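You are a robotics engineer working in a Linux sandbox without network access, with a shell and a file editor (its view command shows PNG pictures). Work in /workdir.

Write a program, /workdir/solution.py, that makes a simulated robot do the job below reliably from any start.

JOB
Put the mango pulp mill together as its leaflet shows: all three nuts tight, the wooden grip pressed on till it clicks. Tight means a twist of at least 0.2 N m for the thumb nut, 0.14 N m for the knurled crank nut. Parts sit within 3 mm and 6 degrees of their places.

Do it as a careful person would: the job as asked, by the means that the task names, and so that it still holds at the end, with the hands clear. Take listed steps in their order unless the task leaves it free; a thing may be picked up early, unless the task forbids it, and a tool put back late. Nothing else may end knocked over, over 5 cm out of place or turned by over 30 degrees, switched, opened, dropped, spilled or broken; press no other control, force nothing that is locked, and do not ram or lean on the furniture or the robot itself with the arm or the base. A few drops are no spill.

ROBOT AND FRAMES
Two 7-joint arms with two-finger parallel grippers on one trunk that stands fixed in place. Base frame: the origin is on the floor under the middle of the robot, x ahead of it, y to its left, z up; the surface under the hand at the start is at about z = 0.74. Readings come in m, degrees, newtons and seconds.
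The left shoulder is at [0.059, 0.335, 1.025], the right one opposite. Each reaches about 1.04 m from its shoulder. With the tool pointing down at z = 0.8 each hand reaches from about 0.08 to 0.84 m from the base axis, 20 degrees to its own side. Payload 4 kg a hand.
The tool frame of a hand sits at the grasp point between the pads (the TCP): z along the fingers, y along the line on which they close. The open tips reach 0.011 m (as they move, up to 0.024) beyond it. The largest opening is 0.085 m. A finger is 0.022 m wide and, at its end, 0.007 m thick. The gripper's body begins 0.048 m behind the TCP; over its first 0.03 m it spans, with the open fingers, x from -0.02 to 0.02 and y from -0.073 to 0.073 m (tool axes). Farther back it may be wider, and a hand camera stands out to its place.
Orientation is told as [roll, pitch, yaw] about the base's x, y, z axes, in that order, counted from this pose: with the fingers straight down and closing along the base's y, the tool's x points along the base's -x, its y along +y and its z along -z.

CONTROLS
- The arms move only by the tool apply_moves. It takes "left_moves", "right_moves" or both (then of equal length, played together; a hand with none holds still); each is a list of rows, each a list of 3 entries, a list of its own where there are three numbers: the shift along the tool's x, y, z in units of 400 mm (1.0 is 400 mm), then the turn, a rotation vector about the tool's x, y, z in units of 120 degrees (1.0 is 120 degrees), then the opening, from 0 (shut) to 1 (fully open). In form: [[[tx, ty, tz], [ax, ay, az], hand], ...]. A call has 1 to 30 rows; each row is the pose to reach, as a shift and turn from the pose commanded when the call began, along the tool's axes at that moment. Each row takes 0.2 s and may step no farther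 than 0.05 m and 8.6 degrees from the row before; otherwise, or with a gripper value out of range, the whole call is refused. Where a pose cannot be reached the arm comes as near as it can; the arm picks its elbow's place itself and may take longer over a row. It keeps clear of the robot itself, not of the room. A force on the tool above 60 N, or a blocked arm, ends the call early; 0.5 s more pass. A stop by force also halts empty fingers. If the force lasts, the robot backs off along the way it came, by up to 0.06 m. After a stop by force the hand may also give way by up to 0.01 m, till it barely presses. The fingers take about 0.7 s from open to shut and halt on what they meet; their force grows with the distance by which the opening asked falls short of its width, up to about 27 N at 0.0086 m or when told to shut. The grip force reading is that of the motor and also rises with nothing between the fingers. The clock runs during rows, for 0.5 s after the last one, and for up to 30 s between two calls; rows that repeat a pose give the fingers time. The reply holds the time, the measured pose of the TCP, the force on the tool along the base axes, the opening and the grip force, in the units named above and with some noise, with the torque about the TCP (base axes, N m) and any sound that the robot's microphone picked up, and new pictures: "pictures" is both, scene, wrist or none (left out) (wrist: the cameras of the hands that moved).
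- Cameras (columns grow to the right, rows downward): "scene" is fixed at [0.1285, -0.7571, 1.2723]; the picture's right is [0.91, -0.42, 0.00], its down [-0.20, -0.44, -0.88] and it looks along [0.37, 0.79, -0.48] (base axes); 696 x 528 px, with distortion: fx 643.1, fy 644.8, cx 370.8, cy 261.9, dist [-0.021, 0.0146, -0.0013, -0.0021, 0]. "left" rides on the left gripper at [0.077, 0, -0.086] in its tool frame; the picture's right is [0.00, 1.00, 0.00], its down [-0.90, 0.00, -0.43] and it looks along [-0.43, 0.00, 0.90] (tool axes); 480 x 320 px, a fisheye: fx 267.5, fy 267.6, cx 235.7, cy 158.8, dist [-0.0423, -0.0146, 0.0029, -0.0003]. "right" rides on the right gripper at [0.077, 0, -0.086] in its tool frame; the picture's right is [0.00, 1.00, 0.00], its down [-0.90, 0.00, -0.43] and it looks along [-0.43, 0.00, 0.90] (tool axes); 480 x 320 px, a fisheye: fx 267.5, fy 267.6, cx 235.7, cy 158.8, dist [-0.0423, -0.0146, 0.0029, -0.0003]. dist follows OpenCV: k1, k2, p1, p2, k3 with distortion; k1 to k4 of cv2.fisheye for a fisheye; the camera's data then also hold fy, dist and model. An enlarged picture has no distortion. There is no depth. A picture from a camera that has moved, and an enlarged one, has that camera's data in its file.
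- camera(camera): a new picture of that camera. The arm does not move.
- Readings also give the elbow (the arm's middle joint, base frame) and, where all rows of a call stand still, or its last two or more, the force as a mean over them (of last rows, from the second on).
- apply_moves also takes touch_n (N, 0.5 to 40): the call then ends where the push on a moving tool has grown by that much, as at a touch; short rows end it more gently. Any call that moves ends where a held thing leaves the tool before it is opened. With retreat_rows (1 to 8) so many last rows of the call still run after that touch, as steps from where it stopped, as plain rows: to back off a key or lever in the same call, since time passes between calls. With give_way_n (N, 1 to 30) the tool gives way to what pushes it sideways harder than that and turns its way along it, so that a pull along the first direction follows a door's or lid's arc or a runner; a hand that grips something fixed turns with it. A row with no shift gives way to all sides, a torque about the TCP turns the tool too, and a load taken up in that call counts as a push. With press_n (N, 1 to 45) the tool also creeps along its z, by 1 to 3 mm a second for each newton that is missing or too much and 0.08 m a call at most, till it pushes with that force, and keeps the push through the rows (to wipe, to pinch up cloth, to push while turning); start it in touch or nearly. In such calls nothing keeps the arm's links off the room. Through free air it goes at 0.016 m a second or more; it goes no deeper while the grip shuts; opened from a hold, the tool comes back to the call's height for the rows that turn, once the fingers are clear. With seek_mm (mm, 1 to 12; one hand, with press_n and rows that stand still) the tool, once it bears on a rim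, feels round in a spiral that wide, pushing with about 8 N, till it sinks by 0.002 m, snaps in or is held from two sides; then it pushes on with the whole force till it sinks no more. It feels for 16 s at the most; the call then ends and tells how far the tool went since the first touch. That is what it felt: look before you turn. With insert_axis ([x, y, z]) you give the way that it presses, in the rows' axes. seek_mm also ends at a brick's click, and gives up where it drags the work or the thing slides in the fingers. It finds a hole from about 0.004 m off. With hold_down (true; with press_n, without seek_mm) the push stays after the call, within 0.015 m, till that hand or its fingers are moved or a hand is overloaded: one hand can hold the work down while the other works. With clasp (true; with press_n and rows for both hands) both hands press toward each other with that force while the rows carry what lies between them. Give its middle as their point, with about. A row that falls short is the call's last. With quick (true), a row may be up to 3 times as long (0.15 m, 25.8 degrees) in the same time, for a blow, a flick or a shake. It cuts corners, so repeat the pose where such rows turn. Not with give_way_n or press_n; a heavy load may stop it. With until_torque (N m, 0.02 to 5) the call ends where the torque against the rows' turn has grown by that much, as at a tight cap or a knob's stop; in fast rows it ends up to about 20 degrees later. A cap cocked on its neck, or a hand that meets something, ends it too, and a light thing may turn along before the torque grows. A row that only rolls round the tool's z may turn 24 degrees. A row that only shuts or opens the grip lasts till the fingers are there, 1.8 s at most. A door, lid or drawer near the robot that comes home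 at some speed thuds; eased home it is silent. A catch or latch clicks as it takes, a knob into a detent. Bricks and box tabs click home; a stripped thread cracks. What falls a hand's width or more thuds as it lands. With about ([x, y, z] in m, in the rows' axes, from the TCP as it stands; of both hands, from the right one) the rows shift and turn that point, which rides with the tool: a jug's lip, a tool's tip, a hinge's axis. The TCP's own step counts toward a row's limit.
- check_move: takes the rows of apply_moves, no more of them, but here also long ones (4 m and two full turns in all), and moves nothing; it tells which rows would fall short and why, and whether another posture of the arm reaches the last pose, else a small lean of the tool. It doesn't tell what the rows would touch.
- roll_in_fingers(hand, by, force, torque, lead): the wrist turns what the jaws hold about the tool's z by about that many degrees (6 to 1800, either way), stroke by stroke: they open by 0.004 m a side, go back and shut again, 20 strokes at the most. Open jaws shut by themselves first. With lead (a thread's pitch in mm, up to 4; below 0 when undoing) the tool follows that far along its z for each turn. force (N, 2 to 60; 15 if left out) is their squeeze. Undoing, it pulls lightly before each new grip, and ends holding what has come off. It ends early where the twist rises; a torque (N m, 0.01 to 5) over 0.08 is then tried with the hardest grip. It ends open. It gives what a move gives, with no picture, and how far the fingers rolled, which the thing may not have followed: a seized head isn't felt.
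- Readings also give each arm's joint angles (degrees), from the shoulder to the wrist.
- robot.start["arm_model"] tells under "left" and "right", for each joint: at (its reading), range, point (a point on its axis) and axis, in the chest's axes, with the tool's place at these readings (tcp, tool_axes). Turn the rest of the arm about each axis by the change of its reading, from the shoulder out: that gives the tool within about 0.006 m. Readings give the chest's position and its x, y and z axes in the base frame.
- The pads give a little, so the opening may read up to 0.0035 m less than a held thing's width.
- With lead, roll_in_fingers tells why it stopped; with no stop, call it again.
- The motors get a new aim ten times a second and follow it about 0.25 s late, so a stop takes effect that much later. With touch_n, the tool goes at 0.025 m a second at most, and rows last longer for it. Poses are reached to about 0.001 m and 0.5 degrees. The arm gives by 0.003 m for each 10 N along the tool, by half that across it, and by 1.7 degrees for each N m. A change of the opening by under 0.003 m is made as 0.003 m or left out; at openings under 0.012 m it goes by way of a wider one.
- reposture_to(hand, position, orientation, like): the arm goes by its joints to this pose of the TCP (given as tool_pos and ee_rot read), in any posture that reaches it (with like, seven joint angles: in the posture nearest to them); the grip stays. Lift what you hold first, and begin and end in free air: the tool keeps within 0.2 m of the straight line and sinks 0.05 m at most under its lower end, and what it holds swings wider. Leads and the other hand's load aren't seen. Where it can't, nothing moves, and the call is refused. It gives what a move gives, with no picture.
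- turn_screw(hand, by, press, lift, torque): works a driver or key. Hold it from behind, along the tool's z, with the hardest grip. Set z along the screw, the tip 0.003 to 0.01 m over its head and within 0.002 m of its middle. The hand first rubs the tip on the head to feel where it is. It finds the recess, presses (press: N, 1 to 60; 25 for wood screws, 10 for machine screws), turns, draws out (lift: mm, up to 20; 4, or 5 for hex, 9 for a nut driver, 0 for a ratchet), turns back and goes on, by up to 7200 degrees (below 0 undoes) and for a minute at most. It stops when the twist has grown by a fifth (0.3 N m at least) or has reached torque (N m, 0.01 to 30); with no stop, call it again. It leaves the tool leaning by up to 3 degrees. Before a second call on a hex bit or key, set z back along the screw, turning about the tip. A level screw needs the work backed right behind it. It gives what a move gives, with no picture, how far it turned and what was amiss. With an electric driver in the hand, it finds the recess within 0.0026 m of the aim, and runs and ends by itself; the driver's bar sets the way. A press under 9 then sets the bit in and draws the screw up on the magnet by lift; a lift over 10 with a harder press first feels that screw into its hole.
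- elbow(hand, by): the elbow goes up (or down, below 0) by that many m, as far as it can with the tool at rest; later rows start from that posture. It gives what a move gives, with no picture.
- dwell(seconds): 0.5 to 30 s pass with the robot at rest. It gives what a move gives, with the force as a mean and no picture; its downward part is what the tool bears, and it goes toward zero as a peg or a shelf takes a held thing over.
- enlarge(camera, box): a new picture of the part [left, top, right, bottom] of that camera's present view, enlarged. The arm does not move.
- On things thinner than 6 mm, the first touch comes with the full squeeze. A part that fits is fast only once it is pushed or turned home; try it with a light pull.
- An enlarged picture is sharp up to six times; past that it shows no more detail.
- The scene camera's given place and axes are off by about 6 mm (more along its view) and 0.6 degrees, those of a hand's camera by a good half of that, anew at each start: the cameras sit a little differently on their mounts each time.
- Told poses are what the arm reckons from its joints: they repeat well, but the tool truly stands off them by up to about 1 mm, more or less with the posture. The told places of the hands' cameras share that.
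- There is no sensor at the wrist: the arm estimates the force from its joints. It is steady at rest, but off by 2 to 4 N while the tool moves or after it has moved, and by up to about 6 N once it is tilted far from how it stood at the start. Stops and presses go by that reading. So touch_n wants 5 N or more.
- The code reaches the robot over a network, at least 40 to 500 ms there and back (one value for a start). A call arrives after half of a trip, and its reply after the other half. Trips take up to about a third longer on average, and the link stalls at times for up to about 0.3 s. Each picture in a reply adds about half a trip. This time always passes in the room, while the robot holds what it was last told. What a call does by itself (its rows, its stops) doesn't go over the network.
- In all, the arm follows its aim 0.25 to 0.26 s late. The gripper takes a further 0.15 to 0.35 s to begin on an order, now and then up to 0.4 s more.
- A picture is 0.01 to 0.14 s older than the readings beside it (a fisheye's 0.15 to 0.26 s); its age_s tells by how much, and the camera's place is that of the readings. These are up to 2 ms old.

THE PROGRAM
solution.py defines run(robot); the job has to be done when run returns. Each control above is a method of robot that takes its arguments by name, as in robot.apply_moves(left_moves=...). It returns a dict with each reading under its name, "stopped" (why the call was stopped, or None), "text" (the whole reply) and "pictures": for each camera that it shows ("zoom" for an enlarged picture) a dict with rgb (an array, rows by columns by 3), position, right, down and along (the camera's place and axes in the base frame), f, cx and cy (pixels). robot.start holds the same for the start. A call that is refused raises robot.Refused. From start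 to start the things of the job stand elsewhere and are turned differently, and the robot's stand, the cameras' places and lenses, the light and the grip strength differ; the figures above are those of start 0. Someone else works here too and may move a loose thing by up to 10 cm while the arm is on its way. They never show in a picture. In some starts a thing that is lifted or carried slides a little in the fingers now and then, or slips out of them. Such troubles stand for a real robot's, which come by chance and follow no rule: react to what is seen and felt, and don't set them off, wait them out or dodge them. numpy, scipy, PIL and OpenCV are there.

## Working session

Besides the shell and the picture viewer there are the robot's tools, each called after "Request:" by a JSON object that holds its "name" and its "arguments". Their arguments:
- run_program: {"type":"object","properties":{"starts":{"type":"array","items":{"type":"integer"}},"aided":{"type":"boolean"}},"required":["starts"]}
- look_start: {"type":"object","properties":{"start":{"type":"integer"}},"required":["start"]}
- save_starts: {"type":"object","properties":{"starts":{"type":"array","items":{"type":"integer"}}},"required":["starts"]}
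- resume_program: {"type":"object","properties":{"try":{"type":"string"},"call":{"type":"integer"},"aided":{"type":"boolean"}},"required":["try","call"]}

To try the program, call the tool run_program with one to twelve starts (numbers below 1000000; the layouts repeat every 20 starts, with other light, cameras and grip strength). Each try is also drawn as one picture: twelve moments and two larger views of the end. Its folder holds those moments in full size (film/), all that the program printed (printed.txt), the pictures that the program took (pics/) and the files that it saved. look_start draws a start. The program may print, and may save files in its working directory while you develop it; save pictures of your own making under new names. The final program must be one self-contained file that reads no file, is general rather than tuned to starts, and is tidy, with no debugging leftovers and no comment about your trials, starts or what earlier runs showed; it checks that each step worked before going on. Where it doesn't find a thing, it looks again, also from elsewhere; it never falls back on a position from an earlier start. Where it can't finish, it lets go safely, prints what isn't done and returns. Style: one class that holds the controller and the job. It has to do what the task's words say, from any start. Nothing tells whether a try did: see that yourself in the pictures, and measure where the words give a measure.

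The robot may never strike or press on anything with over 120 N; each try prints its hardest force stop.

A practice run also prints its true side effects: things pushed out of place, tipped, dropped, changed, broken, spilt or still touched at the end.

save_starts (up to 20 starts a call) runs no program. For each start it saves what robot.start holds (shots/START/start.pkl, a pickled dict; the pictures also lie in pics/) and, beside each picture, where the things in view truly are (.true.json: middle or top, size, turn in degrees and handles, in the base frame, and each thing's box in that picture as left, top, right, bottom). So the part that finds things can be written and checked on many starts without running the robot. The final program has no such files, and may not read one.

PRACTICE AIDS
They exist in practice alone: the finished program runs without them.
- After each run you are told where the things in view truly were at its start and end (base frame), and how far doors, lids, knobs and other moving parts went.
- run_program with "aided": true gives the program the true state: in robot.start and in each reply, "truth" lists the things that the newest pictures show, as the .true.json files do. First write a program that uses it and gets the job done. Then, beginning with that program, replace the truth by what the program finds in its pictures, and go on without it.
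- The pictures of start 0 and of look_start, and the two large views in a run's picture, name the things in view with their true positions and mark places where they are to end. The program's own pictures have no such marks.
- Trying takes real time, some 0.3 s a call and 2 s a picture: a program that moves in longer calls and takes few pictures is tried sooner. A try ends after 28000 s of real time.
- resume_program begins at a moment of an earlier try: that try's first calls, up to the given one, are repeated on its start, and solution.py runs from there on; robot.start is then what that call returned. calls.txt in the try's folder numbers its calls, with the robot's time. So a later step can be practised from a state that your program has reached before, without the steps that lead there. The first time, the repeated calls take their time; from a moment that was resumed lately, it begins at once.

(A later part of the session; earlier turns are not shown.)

```bash
cd /workdir && sed -n 421,830p src/d_job.py
```

```text
        """Sets what the hand holds down by touch, with the tool at goal, and lets go."""
        self.travel(hand, goal.shifted(18 * UP))
        self.move(hand, goal.shifted(-12 * UP), stride=2, touch_n=7)
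        self.let_go(hand, 12)
        self.move(hand, self.tool(hand).nudged([0, 0, -25, 0, 0, 0]), stride=8)

    def tool_for(self, hand, target, yaw):
        """The tool's pose that brings the held part to target, as near to this yaw as the part's symmetry allows."""
        part, held = self.held[hand]
        spare = wrap(yaw - (target @ held.inv()).yaw)
        return target.nudged([0, 0, 0, 0, 0, spare - (wrap(spare, part.period) if part.period else 0)]) @ held.inv()

    def lower(self, hand, goal, slack):
        """Lowers the held part till it touches, and tells whether it got within slack of goal's height."""
        for feel in (False, False, True):
            if feel:
                self.play(hand, [self.tool(hand)] * 3, press_n=8, seek_mm=3)
                goal = Pose([*self.tool(hand).p[:2], goal.p[2]], goal.R)
            self.move(hand, goal.shifted(-9 * UP), stride=1.3, touch_n=7)
            if self.tool(hand).p[2] < goal.p[2] + slack:
                return True
        return False

    def put(self, part, seat, yaw, hover, lead_in, slack=2.3, aim=None, aside=0.0):
        """Takes the part and sets it in its seat, still holding it.

        It is seen from hover above the seat, or aside of that, and lowered by touch from lead_in above it.
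        aim looks at what the part goes on, and gives the true target for the expected one.
        """
        hand, regrips = part.hand, 0
        for _ in range(8):
            if not self.held[hand]:
                self.take(part)
            goal = self.tool_for(hand, self.stand @ seat, yaw)
            self.travel(hand, goal.shifted(hover * UP).nudged([0, aside, 0, 0, 0, 0]))
            if not self.stand_stayed(hand):
                continue
            if not self.see_held(hand) and regrips < 3:
                regrips += 1
                self.set_down(hand, self.taken_at[hand][0])
                self.loose.insert(0, (part, self.taken_at[hand][1]))
                continue
            target = aim(self.stand @ seat) if aim else self.stand @ seat
            goal = self.tool_for(hand, target, yaw)
            if np.linalg.norm((goal.p - self.tool(hand).p)[:2]) > 3:
                self.move(hand, goal.shifted(hover * UP), stride=25)
            if self.ease_down(hand, goal.shifted((lead_in + 2.5) * UP), 0.5 if hand == RIGHT else 1.0):
                if self.lower(hand, goal, slack):
                    return
        raise Failed(f'the {part.name} would not go into its seat')

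    def leave(self, part, seat, gap=12.0, rise=60.0):
        """Lets go of the part, draws back and checks, from more sides if need be, that it sits in its seat."""
        hand, spin = part.hand, bool(part.period)
        if self.held[hand]:
            self.let_go(hand, gap)
        self.rise(hand, rise)
        for turn in (0, 50, 50):
            if turn:
                here = self.tool(hand)
                self.travel(hand, Pose.tool([*here.p[:2], max(here.p[2], TABLE + 250)], here.yaw + SIDE[hand] * turn))
                self.stand_stayed(hand)
            fit = self.locate(hand, part.solids, self.stand @ seat, 4, [3, 3, 1.5, 3, 3, 5 * spin], self.bodies(), 8 * spin)
            miss = (self.stand @ seat).inv() @ fit.pose
            if fit.support > 0.45 and np.linalg.norm(miss.p) < 4 and miss.tilt < 6:
                self.mounted.append((part, Pose(seat.p, (self.stand.inv() @ fit.pose).R)))
                return
        self.fallen.add(part)
        self.loose.insert(0, (part, fit.pose))
        raise Lost(f'the {part.name} is not in its seat')

    def aim_at_stud(self, target):
        """The target of a nut, from the end of the stud that it goes on."""
        fit = self.locate(RIGHT, STUD_END, target.shifted(COUNTERBORE * UP), 2.5, [1.5, 1.5, 0, 0, 0, 0], self.bodies(RIGHT))
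        return fit.pose.shifted(-COUNTERBORE * UP) if fit.support > 0.6 else target

    def see_paddle(self, yaw=None):
        """The paddle's pose in the hopper, expected near this yaw or as it was put in."""
        pose = Pose.upright(self.stand(PADDLE_SEAT * UP), self.placed(PADDLE).yaw if yaw is None else yaw)
        fit = self.locate(RIGHT, PADDLE.solids, pose, 1, [0.7, 0.7, 0, 1.5, 1.5, 5], self.bodies(RIGHT, without=PADDLE), 12)
        return fit.pose if fit.support > 0.45 else pose

    def see_crank(self, yaw, droop=0.0):
        """The crank's pose on the shaft, expected near this yaw and drooping by about droop."""
        pose = (self.stand @ seat_at(CRANK_SEAT, yaw=yaw - self.stand.yaw)).nudged([0, 0, 0, 0, droop, 0], pivot=(5, 0, 0))
        view, others = self.look_at(RIGHT, CRANK.solids, pose, 14), self.bodies(RIGHT, without=CRANK)
        turns = [pose.spun(turn, self.stand.p) for turn in np.arange(-14, 15, 2.0)]
        pose = max(turns, key=lambda turned: edge_score(view, CRANK.solids, turned, others))
        return fit_edges([view], CRANK.solids, pose, [1, 1, 0.2 + droop / 10, 2, 1 + droop / 2, 4], others,
                         reaches=(4, 2.5, 1.6, 1.0, 0.6, 0.4) if droop else (1.6, 1.0, 0.6, 0.4))

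    def screw(self, part, seat, lowest, torque, least):
        """Runs the nut that sits on its stud down and tightens it to torque, or at least till it bears least."""
        axis = (self.tool(RIGHT) @ self.held[RIGHT][1]).p[:2]
        self.let_go(RIGHT, 8)
        rolled, stops = 0.0, 0
        for _ in range(11):
            height = TABLE + max(lowest, seat.p[2] - rolled / 360)
            self.settle(RIGHT, part.grasp(Pose([*axis, height]), self.tool(RIGHT).yaw), 0.7)
            reply = self.call('roll_in_fingers', hand=RIGHT, lead=1.0, torque=torque if rolled < 2900 else least,
                              by=max(180.0, 2900 - rolled) if 1100 < rolled < 2900 else 1100.0)
            self.opening[RIGHT] = self.width(RIGHT)
            rolled += reply.get('fingers rolled', 0.0)
            if 'nothing' in str(reply['stopped']):
                self.fallen.add(part)
                raise Lost(f'the {part.name} came off its stud')
            stops = stops + 1 if 'twist' in str(reply['stopped']) and rolled > 1700 else 0
            if stops == 2:
                return
        raise Failed(f'the {part.name} did not get tight')

    # ---- The job ----

    def between_posts(self):
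        """A yaw of the left tool at which its fingers and camera pass between the posts."""
        return (self.stand.yaw + 35) % 90 + 10

    def overreach(self, shift=0.0):
        """How far the work on the stand lies beyond easy reach, if the stand stood nearer by shift."""
        places = self.stand([(0, 0, 0), (-POST_X, 0, 0), (POST_X, 0, 0)])[:, :2] - (shift, 0)
        return max(np.linalg.norm(place - SHOULDERS[hand][:2]) for place, hand in zip(places, (LEFT, RIGHT, RIGHT))) - 665

    def set_up_stand(self):
        """Finds the stand and draws it nearer by its ring if the arms could not work on it."""
        self.calibrate(RIGHT)
        self.calibrate(LEFT)
        self.find_stand(LEFT)
        if self.first_place is None:
            self.first_place = self.stand.p
        for _ in range(4):
            if self.overreach() < 0:
                return
            hand = LEFT if self.stand.p[1] > 20 else RIGHT
            self.lookout(LEFT)
            posts = skin_of([(STAND.solids[3:], self.stand)])
            grasps = [STAND.grasp(self.stand, 90 + turn).nudged([0, 0, 0, 0, 0, 180 * (hand == RIGHT)])
                      for turn in sorted(range(-90, 91, 10), key=abs)]
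            grasp = self.stand.inv() @ max(grasps, key=lambda tool: min(8, clearance(tool, 26, posts)))
            self.opening[hand] = 26
            self.travel(hand, (self.stand @ grasp).shifted(35 * UP))
            if self.stand_stayed(hand):
                self.settle(hand, (self.stand @ grasp).shifted(18 * UP), 1.5)
                if not self.move(hand, self.stand @ grasp, stride=4, touch_n=9):
                    self.set_opening(hand, 0)
                    shift = next(shift for shift in range(10, 400, 5) if self.overreach(shift) < -15)
                    self.move(hand, self.tool(hand).shifted([-shift, 0, 0]), stride=4, touch_n=25)
                    self.set_opening(hand, 26)
            self.lookout(hand)
            self.find_stand(LEFT)
        raise Failed('the stand is out of reach')

    def mount_cup(self):
        self.put(CUP, seat_at(CUP_SEAT), self.between_posts(), hover=110, lead_in=8, slack=5.5)
        self.leave(CUP, seat_at(CUP_SEAT), gap=5, rise=130)

    def mount_hopper(self):
        self.put(HOPPER, seat_at(HOPPER_SEAT), self.between_posts(), hover=50, lead_in=12, slack=3.5)
        self.leave(HOPPER, seat_at(HOPPER_SEAT), gap=16, rise=90)

    def mount_sieve(self):
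        self.put(SIEVE, seat_at(SIEVE_SEAT), self.between_posts(), hover=60, lead_in=10)
        self.leave(SIEVE, seat_at(SIEVE_SEAT), rise=90)

    def mount_paddle(self):
        seat = seat_at(PADDLE_SEAT, yaw=FORK - self.stand.yaw)
        self.put(PADDLE, seat, 75, hover=45, lead_in=15)
        self.leave(PADDLE, seat, gap=16, rise=70)
        self.lookout(LEFT, y=340)

    def mount_sleeve(self):
        seat = seat_at(PADDLE_SEAT + HUB_TOP)
        self.put(SLEEVE, seat, -50, hover=78, lead_in=60,
                 aim=lambda target: Pose([*self.see_paddle()([0, 0, SHOULDER])[:2], target.p[2]]))
        self.leave(SLEEVE, seat, rise=80)

    def mount_bridge(self):
        self.put(BRIDGE, seat_at(POST_TOP), -95, hover=50, lead_in=20, aside=45)
        self.leave(BRIDGE, seat_at(POST_TOP), rise=70)

    def mount_thumb_nut(self, x):
        seat = seat_at(STUD_TOP - COUNTERBORE, x)
        self.put(THUMB_NUT, seat, -60, hover=28, lead_in=COUNTERBORE, aim=self.aim_at_stud)
        self.screw(THUMB_NUT, seat, BRIDGE_TOP, torque=0.3, least=0.23)
        self.leave(THUMB_NUT, seat_at(BRIDGE_TOP, x), rise=50)

    def mount_crank(self):
        """Sets the crank on the shaft's hexagon, over one of the blades."""
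        def over_blade(target):
            paddle = self.see_paddle()
            return Pose.upright([*paddle([0, 0, SHOULDER])[:2], target.p[2]], target.yaw + wrap(paddle.yaw - target.yaw, 120))

        heading = FORK + wrap(self.placed(PADDLE).yaw - FORK, 120)
        self.put(CRANK, seat_at(CRANK_SEAT, yaw=heading - self.stand.yaw), heading, hover=45, lead_in=20, aim=over_blade)
        heading = (self.tool(RIGHT) @ self.held[RIGHT][1]).yaw
        self.let_go(RIGHT, 12)
        self.rise(RIGHT, 50)
        fit = self.see_crank(heading, droop=9)
        if fit.support < 0.45:
            self.fallen.add(CRANK)
            raise Lost('the crank is not on the shaft')
        self.mounted.append((CRANK, self.stand.inv() @ fit.pose))

    def note_crank(self, heading):
        """Notes where the level crank points, and the grip with it once that is on."""
        crank = seat_at(CRANK_SEAT, yaw=heading - self.stand.yaw)
        poses = {CRANK: crank, GRIP: crank @ Pose(PIN_FOOT)}
        self.mounted = [(part, poses.get(part, pose)) for part, pose in self.mounted]

    def glide(self, hand, goal):
        """Moves through free air in short stretches, and minds the elbow after each."""
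        for left in (4, 3, 2, 1):
            here = self.tool(hand)
            angles, turn = self.turn_to(hand, goal)
            self.move(hand, Pose.tool(here.p + (goal.p - here.p) / left, *(angles + turn / left)))
            self.mind_elbow(hand)

    @contextmanager
    def crank_held(self):
        """Keeps the crank from turning by the left hand's fingers, which stand astride its pin like a fork."""
        heading = self.placed(CRANK).yaw
        tips = self.stand.p + polar(PIN_X - 6, heading, CRANK_TOP + 13.5)
        fork = Pose.tool(tips, heading + 180, -75).nudged([0, 0, -tip_reach(10), 0, 0, 0])
        out = polar(1, heading)
        raised = Pose([*(fork.p + 130 * out)[:2], 1060], fork.R)
        parked = Pose.tool([460, 330, 1060], heading + 180)
        self.opening[LEFT] = 30
        self.move(LEFT, parked)
        try:
            self.glide(LEFT, raised)
            self.move(LEFT, fork.shifted(70 * out))
            self.settle(LEFT, fork.shifted(25 * out), 1.5)
            self.move(LEFT, fork, stride=4, touch_n=8)
            self.set_opening(LEFT, 11)
            yield
        finally:
            self.set_opening(LEFT, 30)
            self.move(LEFT, self.tool(LEFT).shifted(80 * out), stride=15)
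            self.move(LEFT, raised)
            self.glide(LEFT, parked)

    def swing_crank(self, heading):
        """Carries the crank's pin round in the fork."""
        start = self.placed(CRANK).yaw
        turns = np.linspace(0, wrap(heading - start), int(abs(wrap(heading - start)) / 3) + 2)[1:]
        poses = [self.tool(LEFT).shifted(polar(PIN_X, start + turn) - polar(PIN_X, start)) for turn in turns]
        self.play(LEFT, poses + poses[-1:] * 2)
        self.note_crank(heading)

    def mount_crank_nut(self):
        seat = seat_at(PADDLE_SEAT + SHAFT_TOP - COUNTERBORE)
        self.put(CRANK_NUT, seat, -60, hover=28, lead_in=COUNTERBORE, aim=self.aim_at_stud)
        with self.crank_held():
            self.screw(CRANK_NUT, seat, CRANK_TOP, torque=0.25, least=0.18)
            self.note_crank(self.placed(CRANK).yaw)
            self.leave(CRANK_NUT, seat_at(CRANK_TOP), rise=50)
            self.centre_crank()

    def centre_crank(self):
        """Tightening leaves the crank at one end of its play on the hexagon; this brings it back over its blade.

        The fork holds the crank while the right hand pinches a blade beside the bridge and turns the paddle.
        """
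        rest = self.placed(CRANK).yaw
        side = rest + 70 + (self.stand.yaw + 20 - rest) % 180
        heading = rest + wrap(side + 6 - rest, 120)
        self.opening[RIGHT] = 13
        self.swing_crank(heading)
        self.set_opening(LEFT, 0)
        try:
            for spring in (4, 5, 6, 7, None):
                self.travel(RIGHT, Pose.tool(self.stand.p + polar(45, side, 255), side))
                self.stand_stayed(RIGHT)
                crank = self.see_crank(heading)
                heading = crank.pose.yaw if crank.support > 0.45 else heading
                paddle = self.see_paddle(heading - 6)
                lag = wrap(heading - paddle.yaw, 120)
                if abs(lag) < 3:
                    return
                if spring is None:
                    raise Failed(f'it still stands {lag:.0f} degrees off')
                self.turn_paddle(paddle, side + wrap(paddle.yaw - side, 120), lag, np.sign(lag) * spring)
        except Failed as trouble:
            print(f'The crank could not be centred over its blade: {trouble}.')
            self.opening[RIGHT] = 13
            self.rise(RIGHT, TABLE + 255 - self.tool(RIGHT).p[2])
        finally:
            self.set_opening(LEFT, 11)
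            self.swing_crank(rest)

    def turn_paddle(self, paddle, blade, turn, spring):
        """Pinches the blade that points this way and turns it, going further by spring for what the hands give."""
        tips = Pose.tool(paddle.p + polar(29.5, blade, HUB_TOP - 11), blade, 15)
        grasp = tips.nudged([0, 0, -tip_reach(13), 0, 0, 0])
        self.settle(RIGHT, grasp.nudged([0, 0, -48, 0, 0, 0]), 1.0)
        if not self.move(RIGHT, grasp, stride=4, touch_n=8):
            self.set_opening(RIGHT, 0)
            self.sweep(RIGHT, paddle.p, turn + spring, touch_n=25)
            self.sweep(RIGHT, paddle.p, -spring)
            self.set_opening(RIGHT, 13)
        self.move(RIGHT, self.tool(RIGHT).nudged([0, 0, -50, 0, 0, 0]), stride=8)

    def mount_grip(self):
        """Slides the grip on the pin and presses on its top with the shut fingers till it clicks."""
        def on_pin(target):
            crank = self.see_crank(heading)
            return Pose(crank.pose(PIN_FOOT)) if crank.support > 0.45 else target

        heading = self.placed(CRANK).yaw
        self.clicked = False
        self.put(GRIP, self.stand.inv() @ Pose(self.placed(CRANK)(PIN_FOOT)), heading, hover=46, lead_in=PIN_LENGTH,
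                 slack=4.5, aim=on_pin)
        foot = (self.tool(RIGHT) @ self.held[RIGHT][1]).p
        over = Pose.tool(foot + (GRIP.height + tip_reach(0)) * UP, heading)
        self.let_go(RIGHT, 12)
        self.move(RIGHT, over.shifted(8 * UP), stride=15)
        self.set_opening(RIGHT, 0)
        self.move(RIGHT, over.shifted(-9 * UP), stride=1.5, touch_n=7)
        for force in (20, 30, 38, 45, 45):
            if not self.clicked:
                self.play(RIGHT, [self.tool(RIGHT)] * 8, press_n=force)
        self.opening[RIGHT] = 34
        self.rise(RIGHT, 45)
        if not self.clicked:
            raise Failed('the grip did not click')
        self.mounted.append((GRIP, Pose()))
        self.see_grip(foot - self.stand.p)

    def see_grip(self, expected):
        """Notes where the crank points, by its grip, which is expected in this direction from the shaft."""
        self.note_crank(np.degrees(np.arctan2(expected[1], expected[0])))
        fit = self.locate(RIGHT, GRIP.solids, self.placed(GRIP), 9, [3, 3, 0, 0, 0, 0], self.bodies(without=GRIP))
        if fit.support > 0.45:
            x, y, _ = fit.pose.p - self.stand.p
            self.note_crank(np.degrees(np.arctan2(y, x)))

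    def set_crank_along_bridge(self):
        """Turns the finished crank by its nut till it lies along the bridge, as the leaflet shows it from above."""
        goal = self.stand.yaw + 180 * (self.lettering < 0)
        for _ in range(4):
            heading = self.placed(CRANK).yaw
            turn = np.clip(wrap(goal - heading), -130, 130)
            if abs(turn) < 2.5:
                return
            yaw = -140 - turn / 2 + wrap(heading + 140 + turn / 2, 180)
            grasp = CRANK_NUT.grasp(self.stand @ seat_at(CRANK_TOP + 2), yaw)
            self.opening[RIGHT] = 34
            self.travel(RIGHT, grasp.shifted(45 * UP))
            self.settle(RIGHT, grasp.shifted(18 * UP), 1.0)
            self.move(RIGHT, grasp, stride=4, touch_n=9)
            self.set_opening(RIGHT, 0)
            self.sweep(RIGHT, self.tool(RIGHT).p, turn)
            self.set_opening(RIGHT, 34)
            self.rise(RIGHT, 55)
            self.see_grip(polar(1, heading + turn))
        raise Failed('the crank does not lie along the bridge')

    def clear_hands(self):
        """Sets down what a hand still holds, where it was taken, and draws both hands back."""
        for hand in SIDE:
            try:
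                if self.held[hand]:
                    self.set_down(hand, self.taken_at[hand][0])
                self.lookout(hand, y=340)
            except (Failed, self.robot.Refused) as trouble:
                print(f'The {hand} hand could not be drawn back: {trouble}.')

    def attempt(self, step):
        """Does a step, and again from its start if its part gets lost on the way."""
        for tries_left in (3, 2, 1, 0):
            try:
                return step()
            except Lost:
                if not tries_left:
                    raise

    def steps(self):
        return [('stand', self.set_up_stand), ('cup', self.mount_cup), ('hopper', self.mount_hopper),
                ('sieve', self.mount_sieve), ('paddle', self.mount_paddle), ('sleeve', self.mount_sleeve),
                ('bridge', self.mount_bridge), ('first thumb nut', lambda: self.mount_thumb_nut(-POST_X)),
                ('second thumb nut', lambda: self.mount_thumb_nut(POST_X)), ('crank', self.mount_crank),
                ('crank nut', self.mount_crank_nut), ('grip', self.mount_grip),
                ('turning the crank along the bridge', self.set_crank_along_bridge)]

    def run(self):
        steps = self.steps()
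        try:
            while steps:
                self.attempt(steps[0][1])
                steps.pop(0)
            print('The mill is put together.')
        except (Failed, self.robot.Refused) as trouble:
            print(f'Stopped because {trouble}. Not done: {", ".join(name for name, _ in steps)}.')
        self.clear_hands()


def run(robot):
    MillJob(robot).run()
```

```bash
cd /workdir && cat dev/dbg.py && for f in c1 c2 c3 c4; do echo "#### $f"; cat dev/$f.py; done; cat dev/mock.py
```

```text
# ======== development only ========
import pickle, time, traceback
_LOG=open('log.txt','w'); _N=[0,0]; _JOB=[None]
def log(*a):
    _LOG.write(' '.join(str(np.round(x,2).tolist()) if isinstance(x,(np.ndarray,float)) else str(x) for x in a)+'\n'); _LOG.flush()
def ps(P):
    e=Rotation.from_matrix(P.R if P.R[2,2]>0.2 else P.R@FINGERS_DOWN).as_euler('xyz',degrees=True)
    return '(%.1f %.1f %.1f | %.1f %.1f %.1f)'%(*P.p,*e)
_call=MillJob.call
def _c(self,control,**k):
    _JOB[0]=self; _N[0]+=1; r=_call(self,control,**k)
    if r.get('truth'): self.truth=r['truth']
    if control in('enlarge','camera') or 'left_tool_pos' not in r: return r
    for h in ([k['hand']] if 'hand' in k else [h for h in SIDE if h+'_moves' in k] or [RIGHT]):
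        extra=[l for l in r['text'].split('\n') if not l.startswith(('clock','left_','right_','chest')) and 'joints allow a turn' not in l]
        extra=[l.replace('the force on the tool changed by as much as was asked; the commanded pose now lies on the row\'s line, as far along as the tool got','TOUCH') for l in extra]
        o={a:b for a,b in k.items() if a not in('left_moves','right_moves','pictures','hand')}
        if 'heard' in r['text']: extra.append('KEY '+repr(r.get('heard')))
        log(f"  #{_N[0]} t{r['clock']:.0f} {h[0]} {control[:5]}",o or '',ps(self.tool(h)),'F',r[h+'_contact_force'],'Mz',r[h+'_moment'][2],'w %.1f'%self.width(h),'j67 %.0f %.0f'%tuple(r[h+'_joint angles'][5:]),'el %.0f %.0f %.0f'%tuple(1000*np.array(r[h+'_elbow'])),*extra)
    return r
MillJob.call=_c
_fit=fit_edges
def overlay(v,solids,pose,others):
    im=(255*(v.rgb/255)**.8).astype(np.uint8).copy(); rows=visible_edges(solids,pose,v.camera.p,[v.gripper,*others])
    for u in v.project(pose(rows[:,:3])): cv2.circle(im,tuple(int(round(a*16)) for a in np.clip(u,-999,999)),10,(255,0,255),-1,cv2.LINE_AA,4)
    return im
def _nm(solids): return next((p.name for p in [STAND]+PARTS if p.solids is solids),'stud')
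def fit_edges(views,solids,pose,spread,others=(),**k):
    r=_fit(views,solids,pose,spread,others,**k); _N[1]+=1; name=_nm(solids); v=views[-1]
    log(f'  FIT{_N[1]} {name}',ps(r.pose),'d',r.pose.p-(k.get('prior') or pose).p,'sup %.2f n %d'%(r.support,r.count))
    im=overlay(v,solids,r.pose,others); cv2.putText(im,f'{_N[1]} {name} {r.support:.2f}',(4,16),0,.55,(255,255,0),1,cv2.LINE_AA)
    cv2.imwrite(f'fit{_N[1]:03d}.jpg',im[:,:,::-1],[1,85])
    pickle.dump(dict(views=[(cv2.imencode('.jpg',v.rgb.astype(np.uint8),[1,97])[1],v.f,v.centre,v.camera.p,v.camera.R,v.tool.p,v.tool.R,v.width)],name=name,pose=(r.pose.p,r.pose.R),start=(pose.p,pose.R),
        others=[(_nm(s),q.p,q.R) for s,q in others],spread=spread,truth=getattr(_JOB[0],'truth',None)),open(f'fit{_N[1]:03d}.pkl','wb'))
    return r
_spot=spot
def spot(v,part,*a,**k):
    r=_spot(v,part,*a,**k); log('  SPOT',part.name,*['(%.0f %.0f %.0f)'%(*p.p[:2],p.yaw) for p in r])
    if not hasattr(v,'saved'):
        v.saved=1; cv2.imwrite(f'wide{_N[0]:04d}.jpg',v.rgb.astype(np.uint8)[:,:,::-1],[1,97]); pickle.dump((v.f,v.centre,v.camera.p,v.camera.R,v.tool.p,v.tool.R,v.width,getattr(_JOB[0],'truth',None)),open(f'wide{_N[0]:04d}.pkl','wb'))
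    return r
_vi=View.__init__
def _v(self,picture,camera,tool,opening): _vi(self,picture,camera,tool,opening); self.width=opening
View.__init__=_v
def shot(job,name,cam='scene',X=None,size=200):
    if X is None: p=job.call('camera',camera=cam)['pictures'][cam]
    else:
        c=job.scene; v=camera_pose(c).inv()(X); u=v[:2]/v[2]*c['f']+[c['cx'],c['cy']]; w=size/2/v[2]*c['f']; H,W=c['rgb'].shape[:2]
        p=job.call('enlarge',camera='scene',box=[int(np.clip(u[0]-w*1.3,0,W-60)),int(np.clip(u[1]-w,0,H-50)),int(np.clip(u[0]+w*1.3,60,W)),int(np.clip(u[1]+w,50,H))])['pictures']['zoom']
    cv2.imwrite(name+'.jpg',p['rgb'][:,:,::-1])
def truth(job,*names):
    for t in getattr(job,'truth',None) or []:
        if not names or any(n in t['name'] for n in names): log('  TRUE',t['name'],t['centre'],'yaw',t['yaw'],'tilt',t['tilt'],t['foot_top_z'])
def save_state(job,tag):
    d={k:v for k,v in job.__dict__.items() if k not in('robot','reading','truth')}
    class P(pickle.Pickler):
        def persistent_id(self,o):
            if isinstance(o,Part): return ('part',o.name)
            if isinstance(o,Pose): return ('pose',o.p.tolist(),o.R.tolist())
            if isinstance(o,np.ndarray) and o.ndim==3: return ('img',o.shape)
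    with open(f'state_{_N[0]:04d}_{tag}.pkl','wb') as f: P(f,2).dump((_N,d))
    log('STATE',_N[0],tag)
def load_state(robot,blob):
    import io,base64
    parts={p.name:p for p in [STAND]+PARTS}
    class U(pickle.Unpickler):
        def persistent_load(self,t):
            return parts[t[1]] if t[0]=='part' else Pose(t[1],t[2]) if t[0]=='pose' else np.zeros(t[1],np.uint8)
    n,d=U(io.BytesIO(base64.b64decode(blob))).load(); _N[:]=n
    j=MillJob.__new__(MillJob); j.__dict__.update(d); j.robot=robot; j.reading=robot.start; _JOB[0]=j
    return j
_init=MillJob.__init__
def _i(self,robot):
    _init(self,robot); self.scene=robot.start['pictures']['scene']; _JOB[0]=self
MillJob.__init__=_i
def _wrap(name,after=None):
    f=getattr(MillJob,name)
    def g(self,*a,**k):
        log(name.upper(),*[getattr(x,'name',x) for x in a if isinstance(x,(Part,str))])
        try: r=f(self,*a,**k)
        except Exception as e:
            if not hasattr(e,'told'):
                e.told=1; log('!!!',name,type(e).__name__,e)
                if not isinstance(e,Failed): log(traceback.format_exc())
                self.robot.dwell(seconds=1); _N[0]+=1; shot(self,f's_{_N[0]:04d}_trouble'); truth(self)
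            raise
        if after: after(self,r,*a)
        return r
    setattr(MillJob,name,g)
def _held(j,r,hand,*a):
    p,h=j.held[hand]; log('  HELD',r,p.name,ps(h),'world',ps(j.tool(hand)@h)); truth(j,p.name.replace('crank nut','knurled'))
def _lower(j,r,hand,goal,slack): log('  END',r,j.tool(hand).p-goal.p)
def _step(j,r,*a):
    shot(j,f's_{_N[0]:04d}',X=j.stand([0,0,130]),size=300)
    if j.mounted: log('SEAT',j.mounted[-1][0].name,ps(j.mounted[-1][1]),'stand',ps(j.stand),'lett',float(j.lettering)); truth(j,'stand',j.mounted[-1][0].name.replace('crank nut','knurled'),*(['paddle','crank'] if len(j.mounted)>8 else []))
    save_state(j,str(len(j.mounted)))
for _n in ('take','survey','find_stand','leave','screw','clear_hands','set_down','righting'): _wrap(_n)
_wrap('centre_crank',lambda j,r:rel(j,'centred')); _wrap('turn_paddle',lambda j,r,*a:rel(j,'turned %.1f %.1f'%a[2:])); _wrap('swing_crank',lambda j,r,*a:rel(j,'swung'))
_wrap('choose_grasp',lambda j,r,part,pose,sh:log('  GRASP',ps(pose),'tilt %.0f'%pose.tilt,r,'room %.1f'%j.room(part.hand,part.grasp(pose,*r),part.width+20,j.obstacles(part))))
_wrap('see_held',_held); _wrap('lower',_lower); _wrap('attempt',_step)
for _n in ('set_up_stand','mount_cup','mount_hopper','mount_sieve','mount_paddle','mount_sleeve','mount_bridge','mount_thumb_nut','mount_crank','mount_crank_nut','mount_grip','set_crank_along_bridge'): _wrap(_n)
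def rel(j,tag):
    shot(j,f's_{_N[0]:04d}_rel',X=j.stand([0,0,170]),size=200); T={t['name']:t for t in getattr(j,'truth',None) or []}
    y=lambda n:T[n]['yaw'] if n in T else np.nan
    log('REL',tag,'stand',y('pulp mill stand'),'crank',y('mill crank'),'paddle',y('mill paddle'),'nut',y('knurled crank nut'),'sieve',y('sieve disc'),'crank-paddle',wrap(y('mill crank')-y('mill paddle'),60),'nut-paddle',wrap(y('knurled crank nut')-y('mill paddle')))

def keep(j,v,tag):
    cv2.imwrite(f'k_{tag}.jpg',v.rgb.astype(np.uint8)[:,:,::-1],[1,97]); pickle.dump((v.f,v.centre,v.camera.p,v.camera.R,v.tool.p,v.tool.R,v.width,getattr(j,'truth',None)),open(f'k_{tag}.pkl','wb'))
#### c1
def lag_of(j,heading):
    side=FORK-180
    j.travel(RIGHT,Pose.tool(j.stand.p+polar(45,side,255),side)); j.stand_stayed(RIGHT)
    crank=j.see_crank(heading); heading=crank.pose.yaw if crank.support>0.45 else heading
    paddle=j.see_paddle(heading-6); lag=wrap(heading-paddle.yaw,120); log('LAG',float(lag),'heading',float(heading)); rel(j,'seen')
    return heading,lag,paddle([0,0,SHOULDER])[:2]
def run(robot):
    j=load_state(robot,STATE); j.opening={LEFT:11,RIGHT:34}; j.held[RIGHT]=None; j.mounted.append((CRANK_NUT,seat_at(CRANK_TOP))); j.note_crank(j.placed(CRANK).yaw)
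    j.set_opening(LEFT,0); heading=j.placed(CRANK).yaw
    for trial in range(3):
        heading,lag,axis=lag_of(j,heading); j.note_crank(heading)
        if abs(lag)<2: break
        grasp=CRANK_NUT.grasp(Pose([*axis,TABLE+CRANK_TOP]),-140); j.opening[RIGHT]=34
        j.travel(RIGHT,grasp.shifted(45*UP)); j.settle(RIGHT,grasp.shifted(18*UP),1.0); j.move(RIGHT,grasp,stride=4,touch_n=9); j.settle(RIGHT,grasp,0.7); j.set_opening(RIGHT,0); rel(j,'gripped')
        j.sweep(RIGHT,j.tool(RIGHT).p,90); rel(j,'eased')
        j.swing_crank(heading-lag); heading-=lag
        j.sweep(RIGHT,j.tool(RIGHT).p,-45); rel(j,'half')
        j.sweep(RIGHT,j.tool(RIGHT).p,-45); rel(j,'back')
        for k in range(2):
            j.call('roll_in_fingers',hand=RIGHT,by=400,lead=1.0,torque=0.25); j.opening[RIGHT]=j.width(RIGHT); rel(j,'tight')
#### c2
def T_(j): return {t['name']:t for t in j.truth}
def step(j,a,tag):
    T=j.tool(RIGHT); P=Pose(j.axis3,Pose.upright((0,0,0),a).R@T.R)
    r=j.call('apply_moves',right_moves=[[((T.inv()@P).p/400).tolist(),(Rotation.from_matrix((T.inv()@P).R).as_rotvec(degrees=True)/120).tolist(),j.opening[RIGHT]/85]]*5,pictures='wrist')
    t=T_(j); y=lambda n:t[n]['yaw'] if n in t else np.nan
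    log('STEP',tag,'tool %.1f'%j.tool(RIGHT).yaw,'Mz %.2f'%r['right_moment'][2],'nut-pad %.0f'%wrap(y('knurled crank nut')-y('mill paddle')),'lag %.0f'%wrap(y('mill crank')-y('mill paddle'),60),'crank',y('mill crank'),'tilt',t['mill crank']['tilt'],t['mill paddle']['tilt'],'z',t['knurled crank nut']['foot_top_z'],t['mill paddle']['foot_top_z'],'FL',r['left_contact_force'],'FR',r['right_contact_force'])
def run(robot):
    j=load_state(robot,STATE); j.opening={LEFT:11,RIGHT:34}; j.held[RIGHT]=None; j.mounted.append((CRANK_NUT,seat_at(CRANK_TOP))); j.note_crank(84.)
    grasp=CRANK_NUT.grasp(Pose([349.8,25.0,TABLE+CRANK_TOP]),-140); j.axis3=grasp.p
    j.travel(RIGHT,grasp.shifted(45*UP)); j.settle(RIGHT,grasp.shifted(18*UP),1.0); j.move(RIGHT,grasp,stride=4,touch_n=9); j.settle(RIGHT,grasp,0.7)
    for a in (8,8,8,-8,-8,-8): step(j,a,'free')
    j.set_opening(RIGHT,0)
    for a in [-6]*4+[8]*14+[-8]*16: step(j,a,'shut')
    for a in [8]*12: step(j,a,'ease')
    j.swing_crank(84-15)
    for a in [-8]*16: step(j,a,'centred')
#### c3
def T_(j): return {t['name']:t for t in j.truth}
def step(j,a,tag):
    T=j.tool(RIGHT); P=Pose(j.axis3,Pose.upright((0,0,0),a).R@T.R)
    r=j.call('apply_moves',right_moves=[[((T.inv()@P).p/400).tolist(),(Rotation.from_matrix((T.inv()@P).R).as_rotvec(degrees=True)/120).tolist(),j.opening[RIGHT]/85]]*5,pictures='wrist')
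    t=T_(j); y=lambda n:t[n]['yaw'] if n in t else np.nan
    log('STEP',tag,'tool %.1f'%j.tool(RIGHT).yaw,'Mz %.2f'%r['right_moment'][2],'nut-pad %.0f'%wrap(y('knurled crank nut')-y('mill paddle')),'lag %.0f'%wrap(y('mill crank')-y('mill paddle'),60),'crank',y('mill crank'),'tilt',t['mill crank']['tilt'],t['mill paddle']['tilt'],'z',t['knurled crank nut']['foot_top_z'],t['mill paddle']['foot_top_z'],'FL',r['left_contact_force'],'ML',r['left_moment'],'FR',r['right_contact_force'])
def run(robot):
    j=load_state(robot,STATE); j.opening={LEFT:11,RIGHT:34}; j.held[RIGHT]=None; j.mounted.append((CRANK_NUT,seat_at(CRANK_TOP))); j.note_crank(84.)
    grasp=CRANK_NUT.grasp(Pose([349.8,25.0,TABLE+CRANK_TOP]),-140); j.axis3=grasp.p
    j.travel(RIGHT,grasp.shifted(45*UP)); j.settle(RIGHT,grasp.shifted(18*UP),1.0); j.move(RIGHT,grasp,stride=4,touch_n=9); j.settle(RIGHT,grasp,0.7)
    j.set_opening(RIGHT,0); j.set_opening(LEFT,0)
    j.sweep(RIGHT,j.tool(RIGHT).p,100); step(j,0,'eased')
    j.swing_crank(84-14); step(j,0,'swung')
    for a in [-8]*13: step(j,a,'shutfork')
    j.set_opening(LEFT,11); step(j,0,'opened')
    for a in [-8]*5: step(j,a,'openfork')
    for a in [8]*12: step(j,a,'ease')
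    j.set_opening(RIGHT,34); j.sweep(RIGHT,j.tool(RIGHT).p,40); j.set_opening(RIGHT,0)
    for a in [-8]*15: step(j,a,'again')
#### c4
def T_(j): return {t['name']:t for t in j.truth}
def tell(j,tag,r=None):
    j.call('camera',camera='right'); t=T_(j); y=lambda n:t[n]['yaw'] if n in t else np.nan; r=j.reading
    th=[x for x in j.truth if x['name']=='thumb nut' and x['centre'][0]>0.4]
    log('STEP',tag,'tool %.0f'%j.tool(RIGHT).yaw,'Mz %.2f'%r['right_moment'][2],'nut-pad %.0f'%wrap(y('knurled crank nut')-y('mill paddle')),'lag %.0f'%wrap(y('mill crank')-y('mill paddle'),60),'thumb',th[0]['yaw'] if th else None,'FL',r['left_contact_force'][0],'rolled',r.get('fingers rolled'),str(r['stopped'])[:24])
def sw(j,a,tag):
    T=j.tool(RIGHT); n=min(27,int(abs(a)/4)+1)
    j.play(RIGHT,[Pose(j.axis3,Pose.upright((0,0,0),a*min(1,(i+1)/n)).R@T.R) for i in range(n+2)]); 
    if tag: tell(j,tag)
def regrip(j,yaw,w=34):
    j.set_opening(RIGHT,w); j.move(RIGHT,Pose.tool(j.axis3,yaw),rest=2); j.set_opening(RIGHT,0)
def roll(j,t,by=300):
    j.call('roll_in_fingers',hand=RIGHT,by=by,lead=1.0,torque=t); j.opening[RIGHT]=j.width(RIGHT); tell(j,f'roll {t}'); j.settle(RIGHT,Pose.tool(j.axis3,j.tool(RIGHT).yaw),0.7)
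def onto(j,grasp,w):
    j.axis3=grasp.p; j.opening[RIGHT]=w
    j.travel(RIGHT,grasp.shifted(45*UP)); j.settle(RIGHT,grasp.shifted(18*UP),1.0); j.move(RIGHT,grasp,stride=4,touch_n=9); j.settle(RIGHT,grasp,0.7); j.set_opening(RIGHT,0)
def run(robot):
    j=load_state(robot,STATE); j.opening={LEFT:11,RIGHT:34}; j.held[RIGHT]=None; j.mounted.append((CRANK_NUT,seat_at(CRANK_TOP))); j.note_crank(84.)
    onto(j,CRANK_NUT.grasp(Pose([349.8,25.0,TABLE+CRANK_TOP]),-170),34)
    for trial in 'ABCD':
        regrip(j,-190); sw(j,135,'eased '+trial); sw(j,-70,'in'); sw(j,-20,'in')
        if trial=='A': j.call('dwell',seconds=4); sw(j,-20,'after dwell'); sw(j,8,'unload'); sw(j,-30,'after unload')
        if trial in 'AB': regrip(j,-90); sw(j,-25,'after regrip'); sw(j,-25,'on'); sw(j,-25,'on')
        if trial=='C': roll(j,0.25); roll(j,0.25); roll(j,0.35)
        if trial=='D': roll(j,0.4); roll(j,0.4)
    j.set_opening(RIGHT,34); j.rise(RIGHT,50)
    onto(j,THUMB_NUT.grasp(Pose([*j.stand([-POST_X,0,0])[:2],TABLE+BRIDGE_TOP]),-150),38); tell(j,'thumb')
    for a in (-10,-10,-10): sw(j,a,'thumb on')
    for a in [12]*9+[-12]*10: sw(j,a,'thumb')
    regrip(j,-90,38)
    for a in [-12]*5: sw(j,a,'thumb regripped')
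import sys,pickle,json,os
os.makedirs('/tmp/mock',exist_ok=True); os.chdir('/tmp/mock')
exec(open('/workdir/solution.py').read())
S=int(sys.argv[1]); st=pickle.load(open(f'/workdir/shots/{S}/start.pkl','rb'))
T=[t for c in('scene','left','right') for t in json.load(open(f'/workdir/shots/{S}/pics/000_{c}.true.json'))['things']]
NM={'pulp mill stand':STAND,'pulp cup':CUP,'mill hopper':HOPPER,'sieve disc':SIEVE,'mill paddle':PADDLE,'shaft sleeve':SLEEVE,'mill bridge':BRIDGE,'mill crank':CRANK,'thumb nut':THUMB_NUT,'knurled crank nut':CRANK_NUT,'crank grip':GRIP}
W={}
for t in T:
    if t['name'] in NM: W[(t['name'],tuple(t['centre']))]=[NM[t['name']],Pose.upright((*(np.array(t['centre'][:2])*1e3),NM[t['name']].rest),t['yaw'])]
W=list(W.values())
class R:
    class Refused(Exception): pass
    start=st
    def __init__(s):
        s.P={h:Pose.tool(np.array(st[h+'_tool_pos'])*1e3) for h in SIDE}; s.w={h:85. for h in SIDE}; s.y={h:0. for h in SIDE}; s.t=0; s.roll=0; s.far=0
    def rep(s,**k):
        r=dict(stopped=None,text='',clock=s.t,pictures={})
        for h in SIDE:
            r.update({h+'_tool_pos':list(s.P[h].p/1e3),h+'_ee_rot':list(Rotation.from_matrix(s.P[h].R@FINGERS_DOWN).as_euler('xyz',degrees=True)),h+'_opening':s.w[h]/1e3,h+'_contact_force':[0,0,0],h+'_moment':[0,0,0],h+'_elbow':[0.2,SIDE[h]*0.4,1.3],h+'_joint angles':[0]*6+[150-SIDE[h]*s.y[h]]})
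        r.update(k); return r
    def apply_moves(s,pictures,**k):
        h=LEFT if 'left_moves' in k else RIGHT; rows=k[h+'_moves']; assert 1<=len(rows)<=30,len(rows); P0=s.P[h]; j=_JOB[0]; out={}
        for t,a,w in rows:
            P=P0@Pose(np.array(t)*400,Rotation.from_rotvec(np.array(a)*120,degrees=True).as_matrix()); d=s.P[h].inv()@P
            assert np.linalg.norm(d.p)<=50 and np.degrees(Rotation.from_matrix(d.R).magnitude())<=8.6,(d.p,ps(d))
            if s.w[h]<12 and len(j.mounted)==0: [x.__setitem__(1,x[1].shifted(P.p-s.P[h].p)) for x in W if x[0] is STAND and not j.held[h]]
            s.y[h]+=wrap(P.yaw-s.P[h].yaw); s.P[h]=P; s.t+=.2
            reach=np.linalg.norm(P([0,0,-310])-SHOULDERS[h])
            if reach>725 or reach<270: log('!!! REACH',h,reach,ps(P))
            if abs(150-SIDE[h]*s.y[h])>170: log('!!! J7',h,s.y[h])
        if 'touch_n' in k and j.held[h]: s.P[h]=s.P[h].shifted(9*UP*(s.P[h].p[2]<getattr(j,'gz',0))); out['stopped']='touch' if s.P[h].p[2]<getattr(j,'gz',0)+1 else None
        if k.get('press_n',0)>25: out['heard']='snap'
        s.w[h]=w*85 if w>0 else getattr(j,'wanted',STAND).width; s.t+=1
        return s.rep(**out)
    def enlarge(s,camera,box): s.t+=.5; return dict(pictures={'zoom':dict(rgb=np.random.randint(0,255,(480,480,3),np.uint8),f=300.,cx=240,cy=240)})
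    def camera(s,camera): return dict(pictures={camera:st['pictures'][camera]})
    def dwell(s,seconds): return s.rep()
    def elbow(s,hand,by): return s.rep()
    def roll_in_fingers(s,hand,by,lead,torque):
        s.roll+=900; s.t+=65; d=s.roll>2500; s.roll*=s.roll<3500; s.P[hand]=Pose.tool(s.P[hand].p,29); s.y[hand]=-331+20
        return s.rep(**{'fingers rolled':900.,'stopped':'the twist rose' if d else None})
_tk=MillJob.take
def tk(s,part): s.wanted=part; _tk(s,part)
MillJob.take=tk
_lw=MillJob.lower
def lw(s,hand,goal,slack): s.gz=goal.p[2]; return _lw(s,hand,goal,slack)
MillJob.lower=lw
fit_mount=lambda p,m,o:Fit(m,1,1)
_spot=lambda v,part,*a,**k:[p for q,p in W if q is part]
_f0=_fit; _ss=slide_search
def _fit(views,solids,pose,spread,others=(),**k):
    _f0(views,solids,pose,spread,others,reaches=(1,)); return Fit(pose,.9,99)
def slide_search(v,s,p,*a,**k): _ss(v,s,p,1,*a[1:2],**{x:y for x,y in k.items() if x=='ways'}); return p
edge_score=lambda v,s,p,o:-abs(wrap(p.yaw-_JOB[0].hy))
_sc=MillJob.see_crank
def sc(s,yaw,droop=0): s.hy=yaw; return _sc(s,yaw,droop)
MillJob.see_crank=sc
run(R())
```

```bash
cd /workdir && ls runs | tail -30; ls runs/020_start19 | head -60; cat runs/020_start19/printed.txt | tail -60
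```

```text
016_start0
017_start1
017_start10
017_start13
017_start16
017_start18
017_start19
017_start2
017_start3
017_start4
017_start7
017_start8
017_start9
018_start19
018_start20
018_start25
018_start26
018_start34
018_start37
019_start9
020_start13
020_start18
020_start19
021_start13
021_start19
022_start19
023_start19
024_start19
025_start19
026_start19
calls.txt
film
film.png
fit001.jpg
fit001.pkl
fit002.jpg
fit002.pkl
fit003.jpg
fit003.pkl
fit004.jpg
fit004.pkl
fit005.jpg
fit005.pkl
fit006.jpg
fit006.pkl
fit007.jpg
fit007.pkl
fit008.jpg
fit008.pkl
fit009.jpg
fit009.pkl
fit010.jpg
fit010.pkl
fit011.jpg
fit011.pkl
fit012.jpg
fit012.pkl
fit013.jpg
fit013.pkl
fit014.jpg
fit014.pkl
fit015.jpg
fit015.pkl
fit016.jpg
fit016.pkl
fit017.jpg
fit017.pkl
fit018.jpg
fit018.pkl
fit019.jpg
fit019.pkl
fit020.jpg
fit020.pkl
fit021.jpg
fit021.pkl
fit022.jpg
fit022.pkl
fit023.jpg
fit023.pkl
fit024.jpg
fit024.pkl
fit025.jpg
fit025.pkl
fit026.jpg
fit026.pkl
fit027.jpg
fit027.pkl
fit028.jpg
fit028.pkl
fit029.jpg
The crank could not be centred over its blade: it still stands 8 degrees off.
The mill is put together.
```

```bash
cd /workdir && for r in 021_start19 022_start19; do echo == $r; grep -v '^  #' runs/$r/log.txt | cut -c1-200 | head -50; done; cat mont.py
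```

```text
== 021_start19
L [0.259, 0.3498, 1.3949]
== 022_start19
  FIT108 stand (349.6 23.5 740.0 | 0.0 0.0 169.4) d [-0.31, -0.15, 0.0] sup 0.97 n 65
  FIT109 crank (349.8 24.0 920.0 | 1.5 0.5 86.7) d [0.15, 0.51, 0.0] sup 0.46 n 165
  FIT110 paddle (349.7 24.6 853.9 | -0.1 0.2 71.4) d [-0.12, 0.25, 0.0] sup 1.00 n 4
LAG 15.27 heading 86.71
REL seen stand 169.0 crank 84.0 paddle -48.0 nut -64.0 sieve -84.0 crank-paddle 12.0 nut-paddle -16.0
REL gripped stand 169.0 crank 84.0 paddle -48.0 nut -64.0 sieve -84.0 crank-paddle 12.0 nut-paddle -16.0
REL eased stand 169.0 crank 85.0 paddle -47.0 nut 16.0 sieve -84.0 crank-paddle 12.0 nut-paddle 63.0
SWING_CRANK
REL swung stand 169.0 crank 69.0 paddle -50.0 nut 16.0 sieve -84.0 crank-paddle -1.0 nut-paddle 66.0
REL half stand 169.0 crank 66.0 paddle -53.0 nut -17.0 sieve -84.0 crank-paddle -1.0 nut-paddle 36.0
REL back stand 169.0 crank 66.0 paddle -53.0 nut -18.0 sieve -84.0 crank-paddle -1.0 nut-paddle 35.0
REL tight stand 169.0 crank 68.0 paddle -51.0 nut -20.0 sieve -84.0 crank-paddle -1.0 nut-paddle 31.0
REL tight stand 169.0 crank 70.0 paddle -49.0 nut -19.0 sieve -84.0 crank-paddle -1.0 nut-paddle 30.0
  FIT111 stand (349.7 23.3 740.0 | 0.0 0.0 169.4) d [0.08, -0.22, 0.0] sup 0.97 n 70
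  FIT112 crank (349.9 24.5 920.1 | -1.0 -0.2 69.4) d [0.21, 1.21, 0.08] sup 0.61 n 166
  FIT113 paddle (350.0 24.4 853.9 | -0.2 0.1 69.8) d [-0.16, 0.2, 0.0] sup 1.00 n 6
LAG -0.41 heading 69.42
REL seen stand 169.0 crank 69.0 paddle -50.0 nut -19.0 sieve -84.0 crank-paddle -1.0 nut-paddle 31.0
import sys
from PIL import Image
def mont(files,out,cols,scale=1):
    ims=[Image.open(f).convert('RGB') if isinstance(f,str) else Image.fromarray(f) for f in files]
    ims=[i.resize((int(i.width*scale),int(i.height*scale)),Image.LANCZOS) for i in ims]
    w=max(i.width for i in ims);h=max(i.height for i in ims)
    rows=(len(ims)+cols-1)//cols
    M=Image.new('RGB',(w*cols,h*rows))
    for k,i in enumerate(ims): M.paste(i,((k%cols)*w,(k//cols)*h))
    M.save(out)
if __name__=='__main__':
    mont(sys.argv[4:],sys.argv[1],int(sys.argv[2]),float(sys.argv[3]))
```

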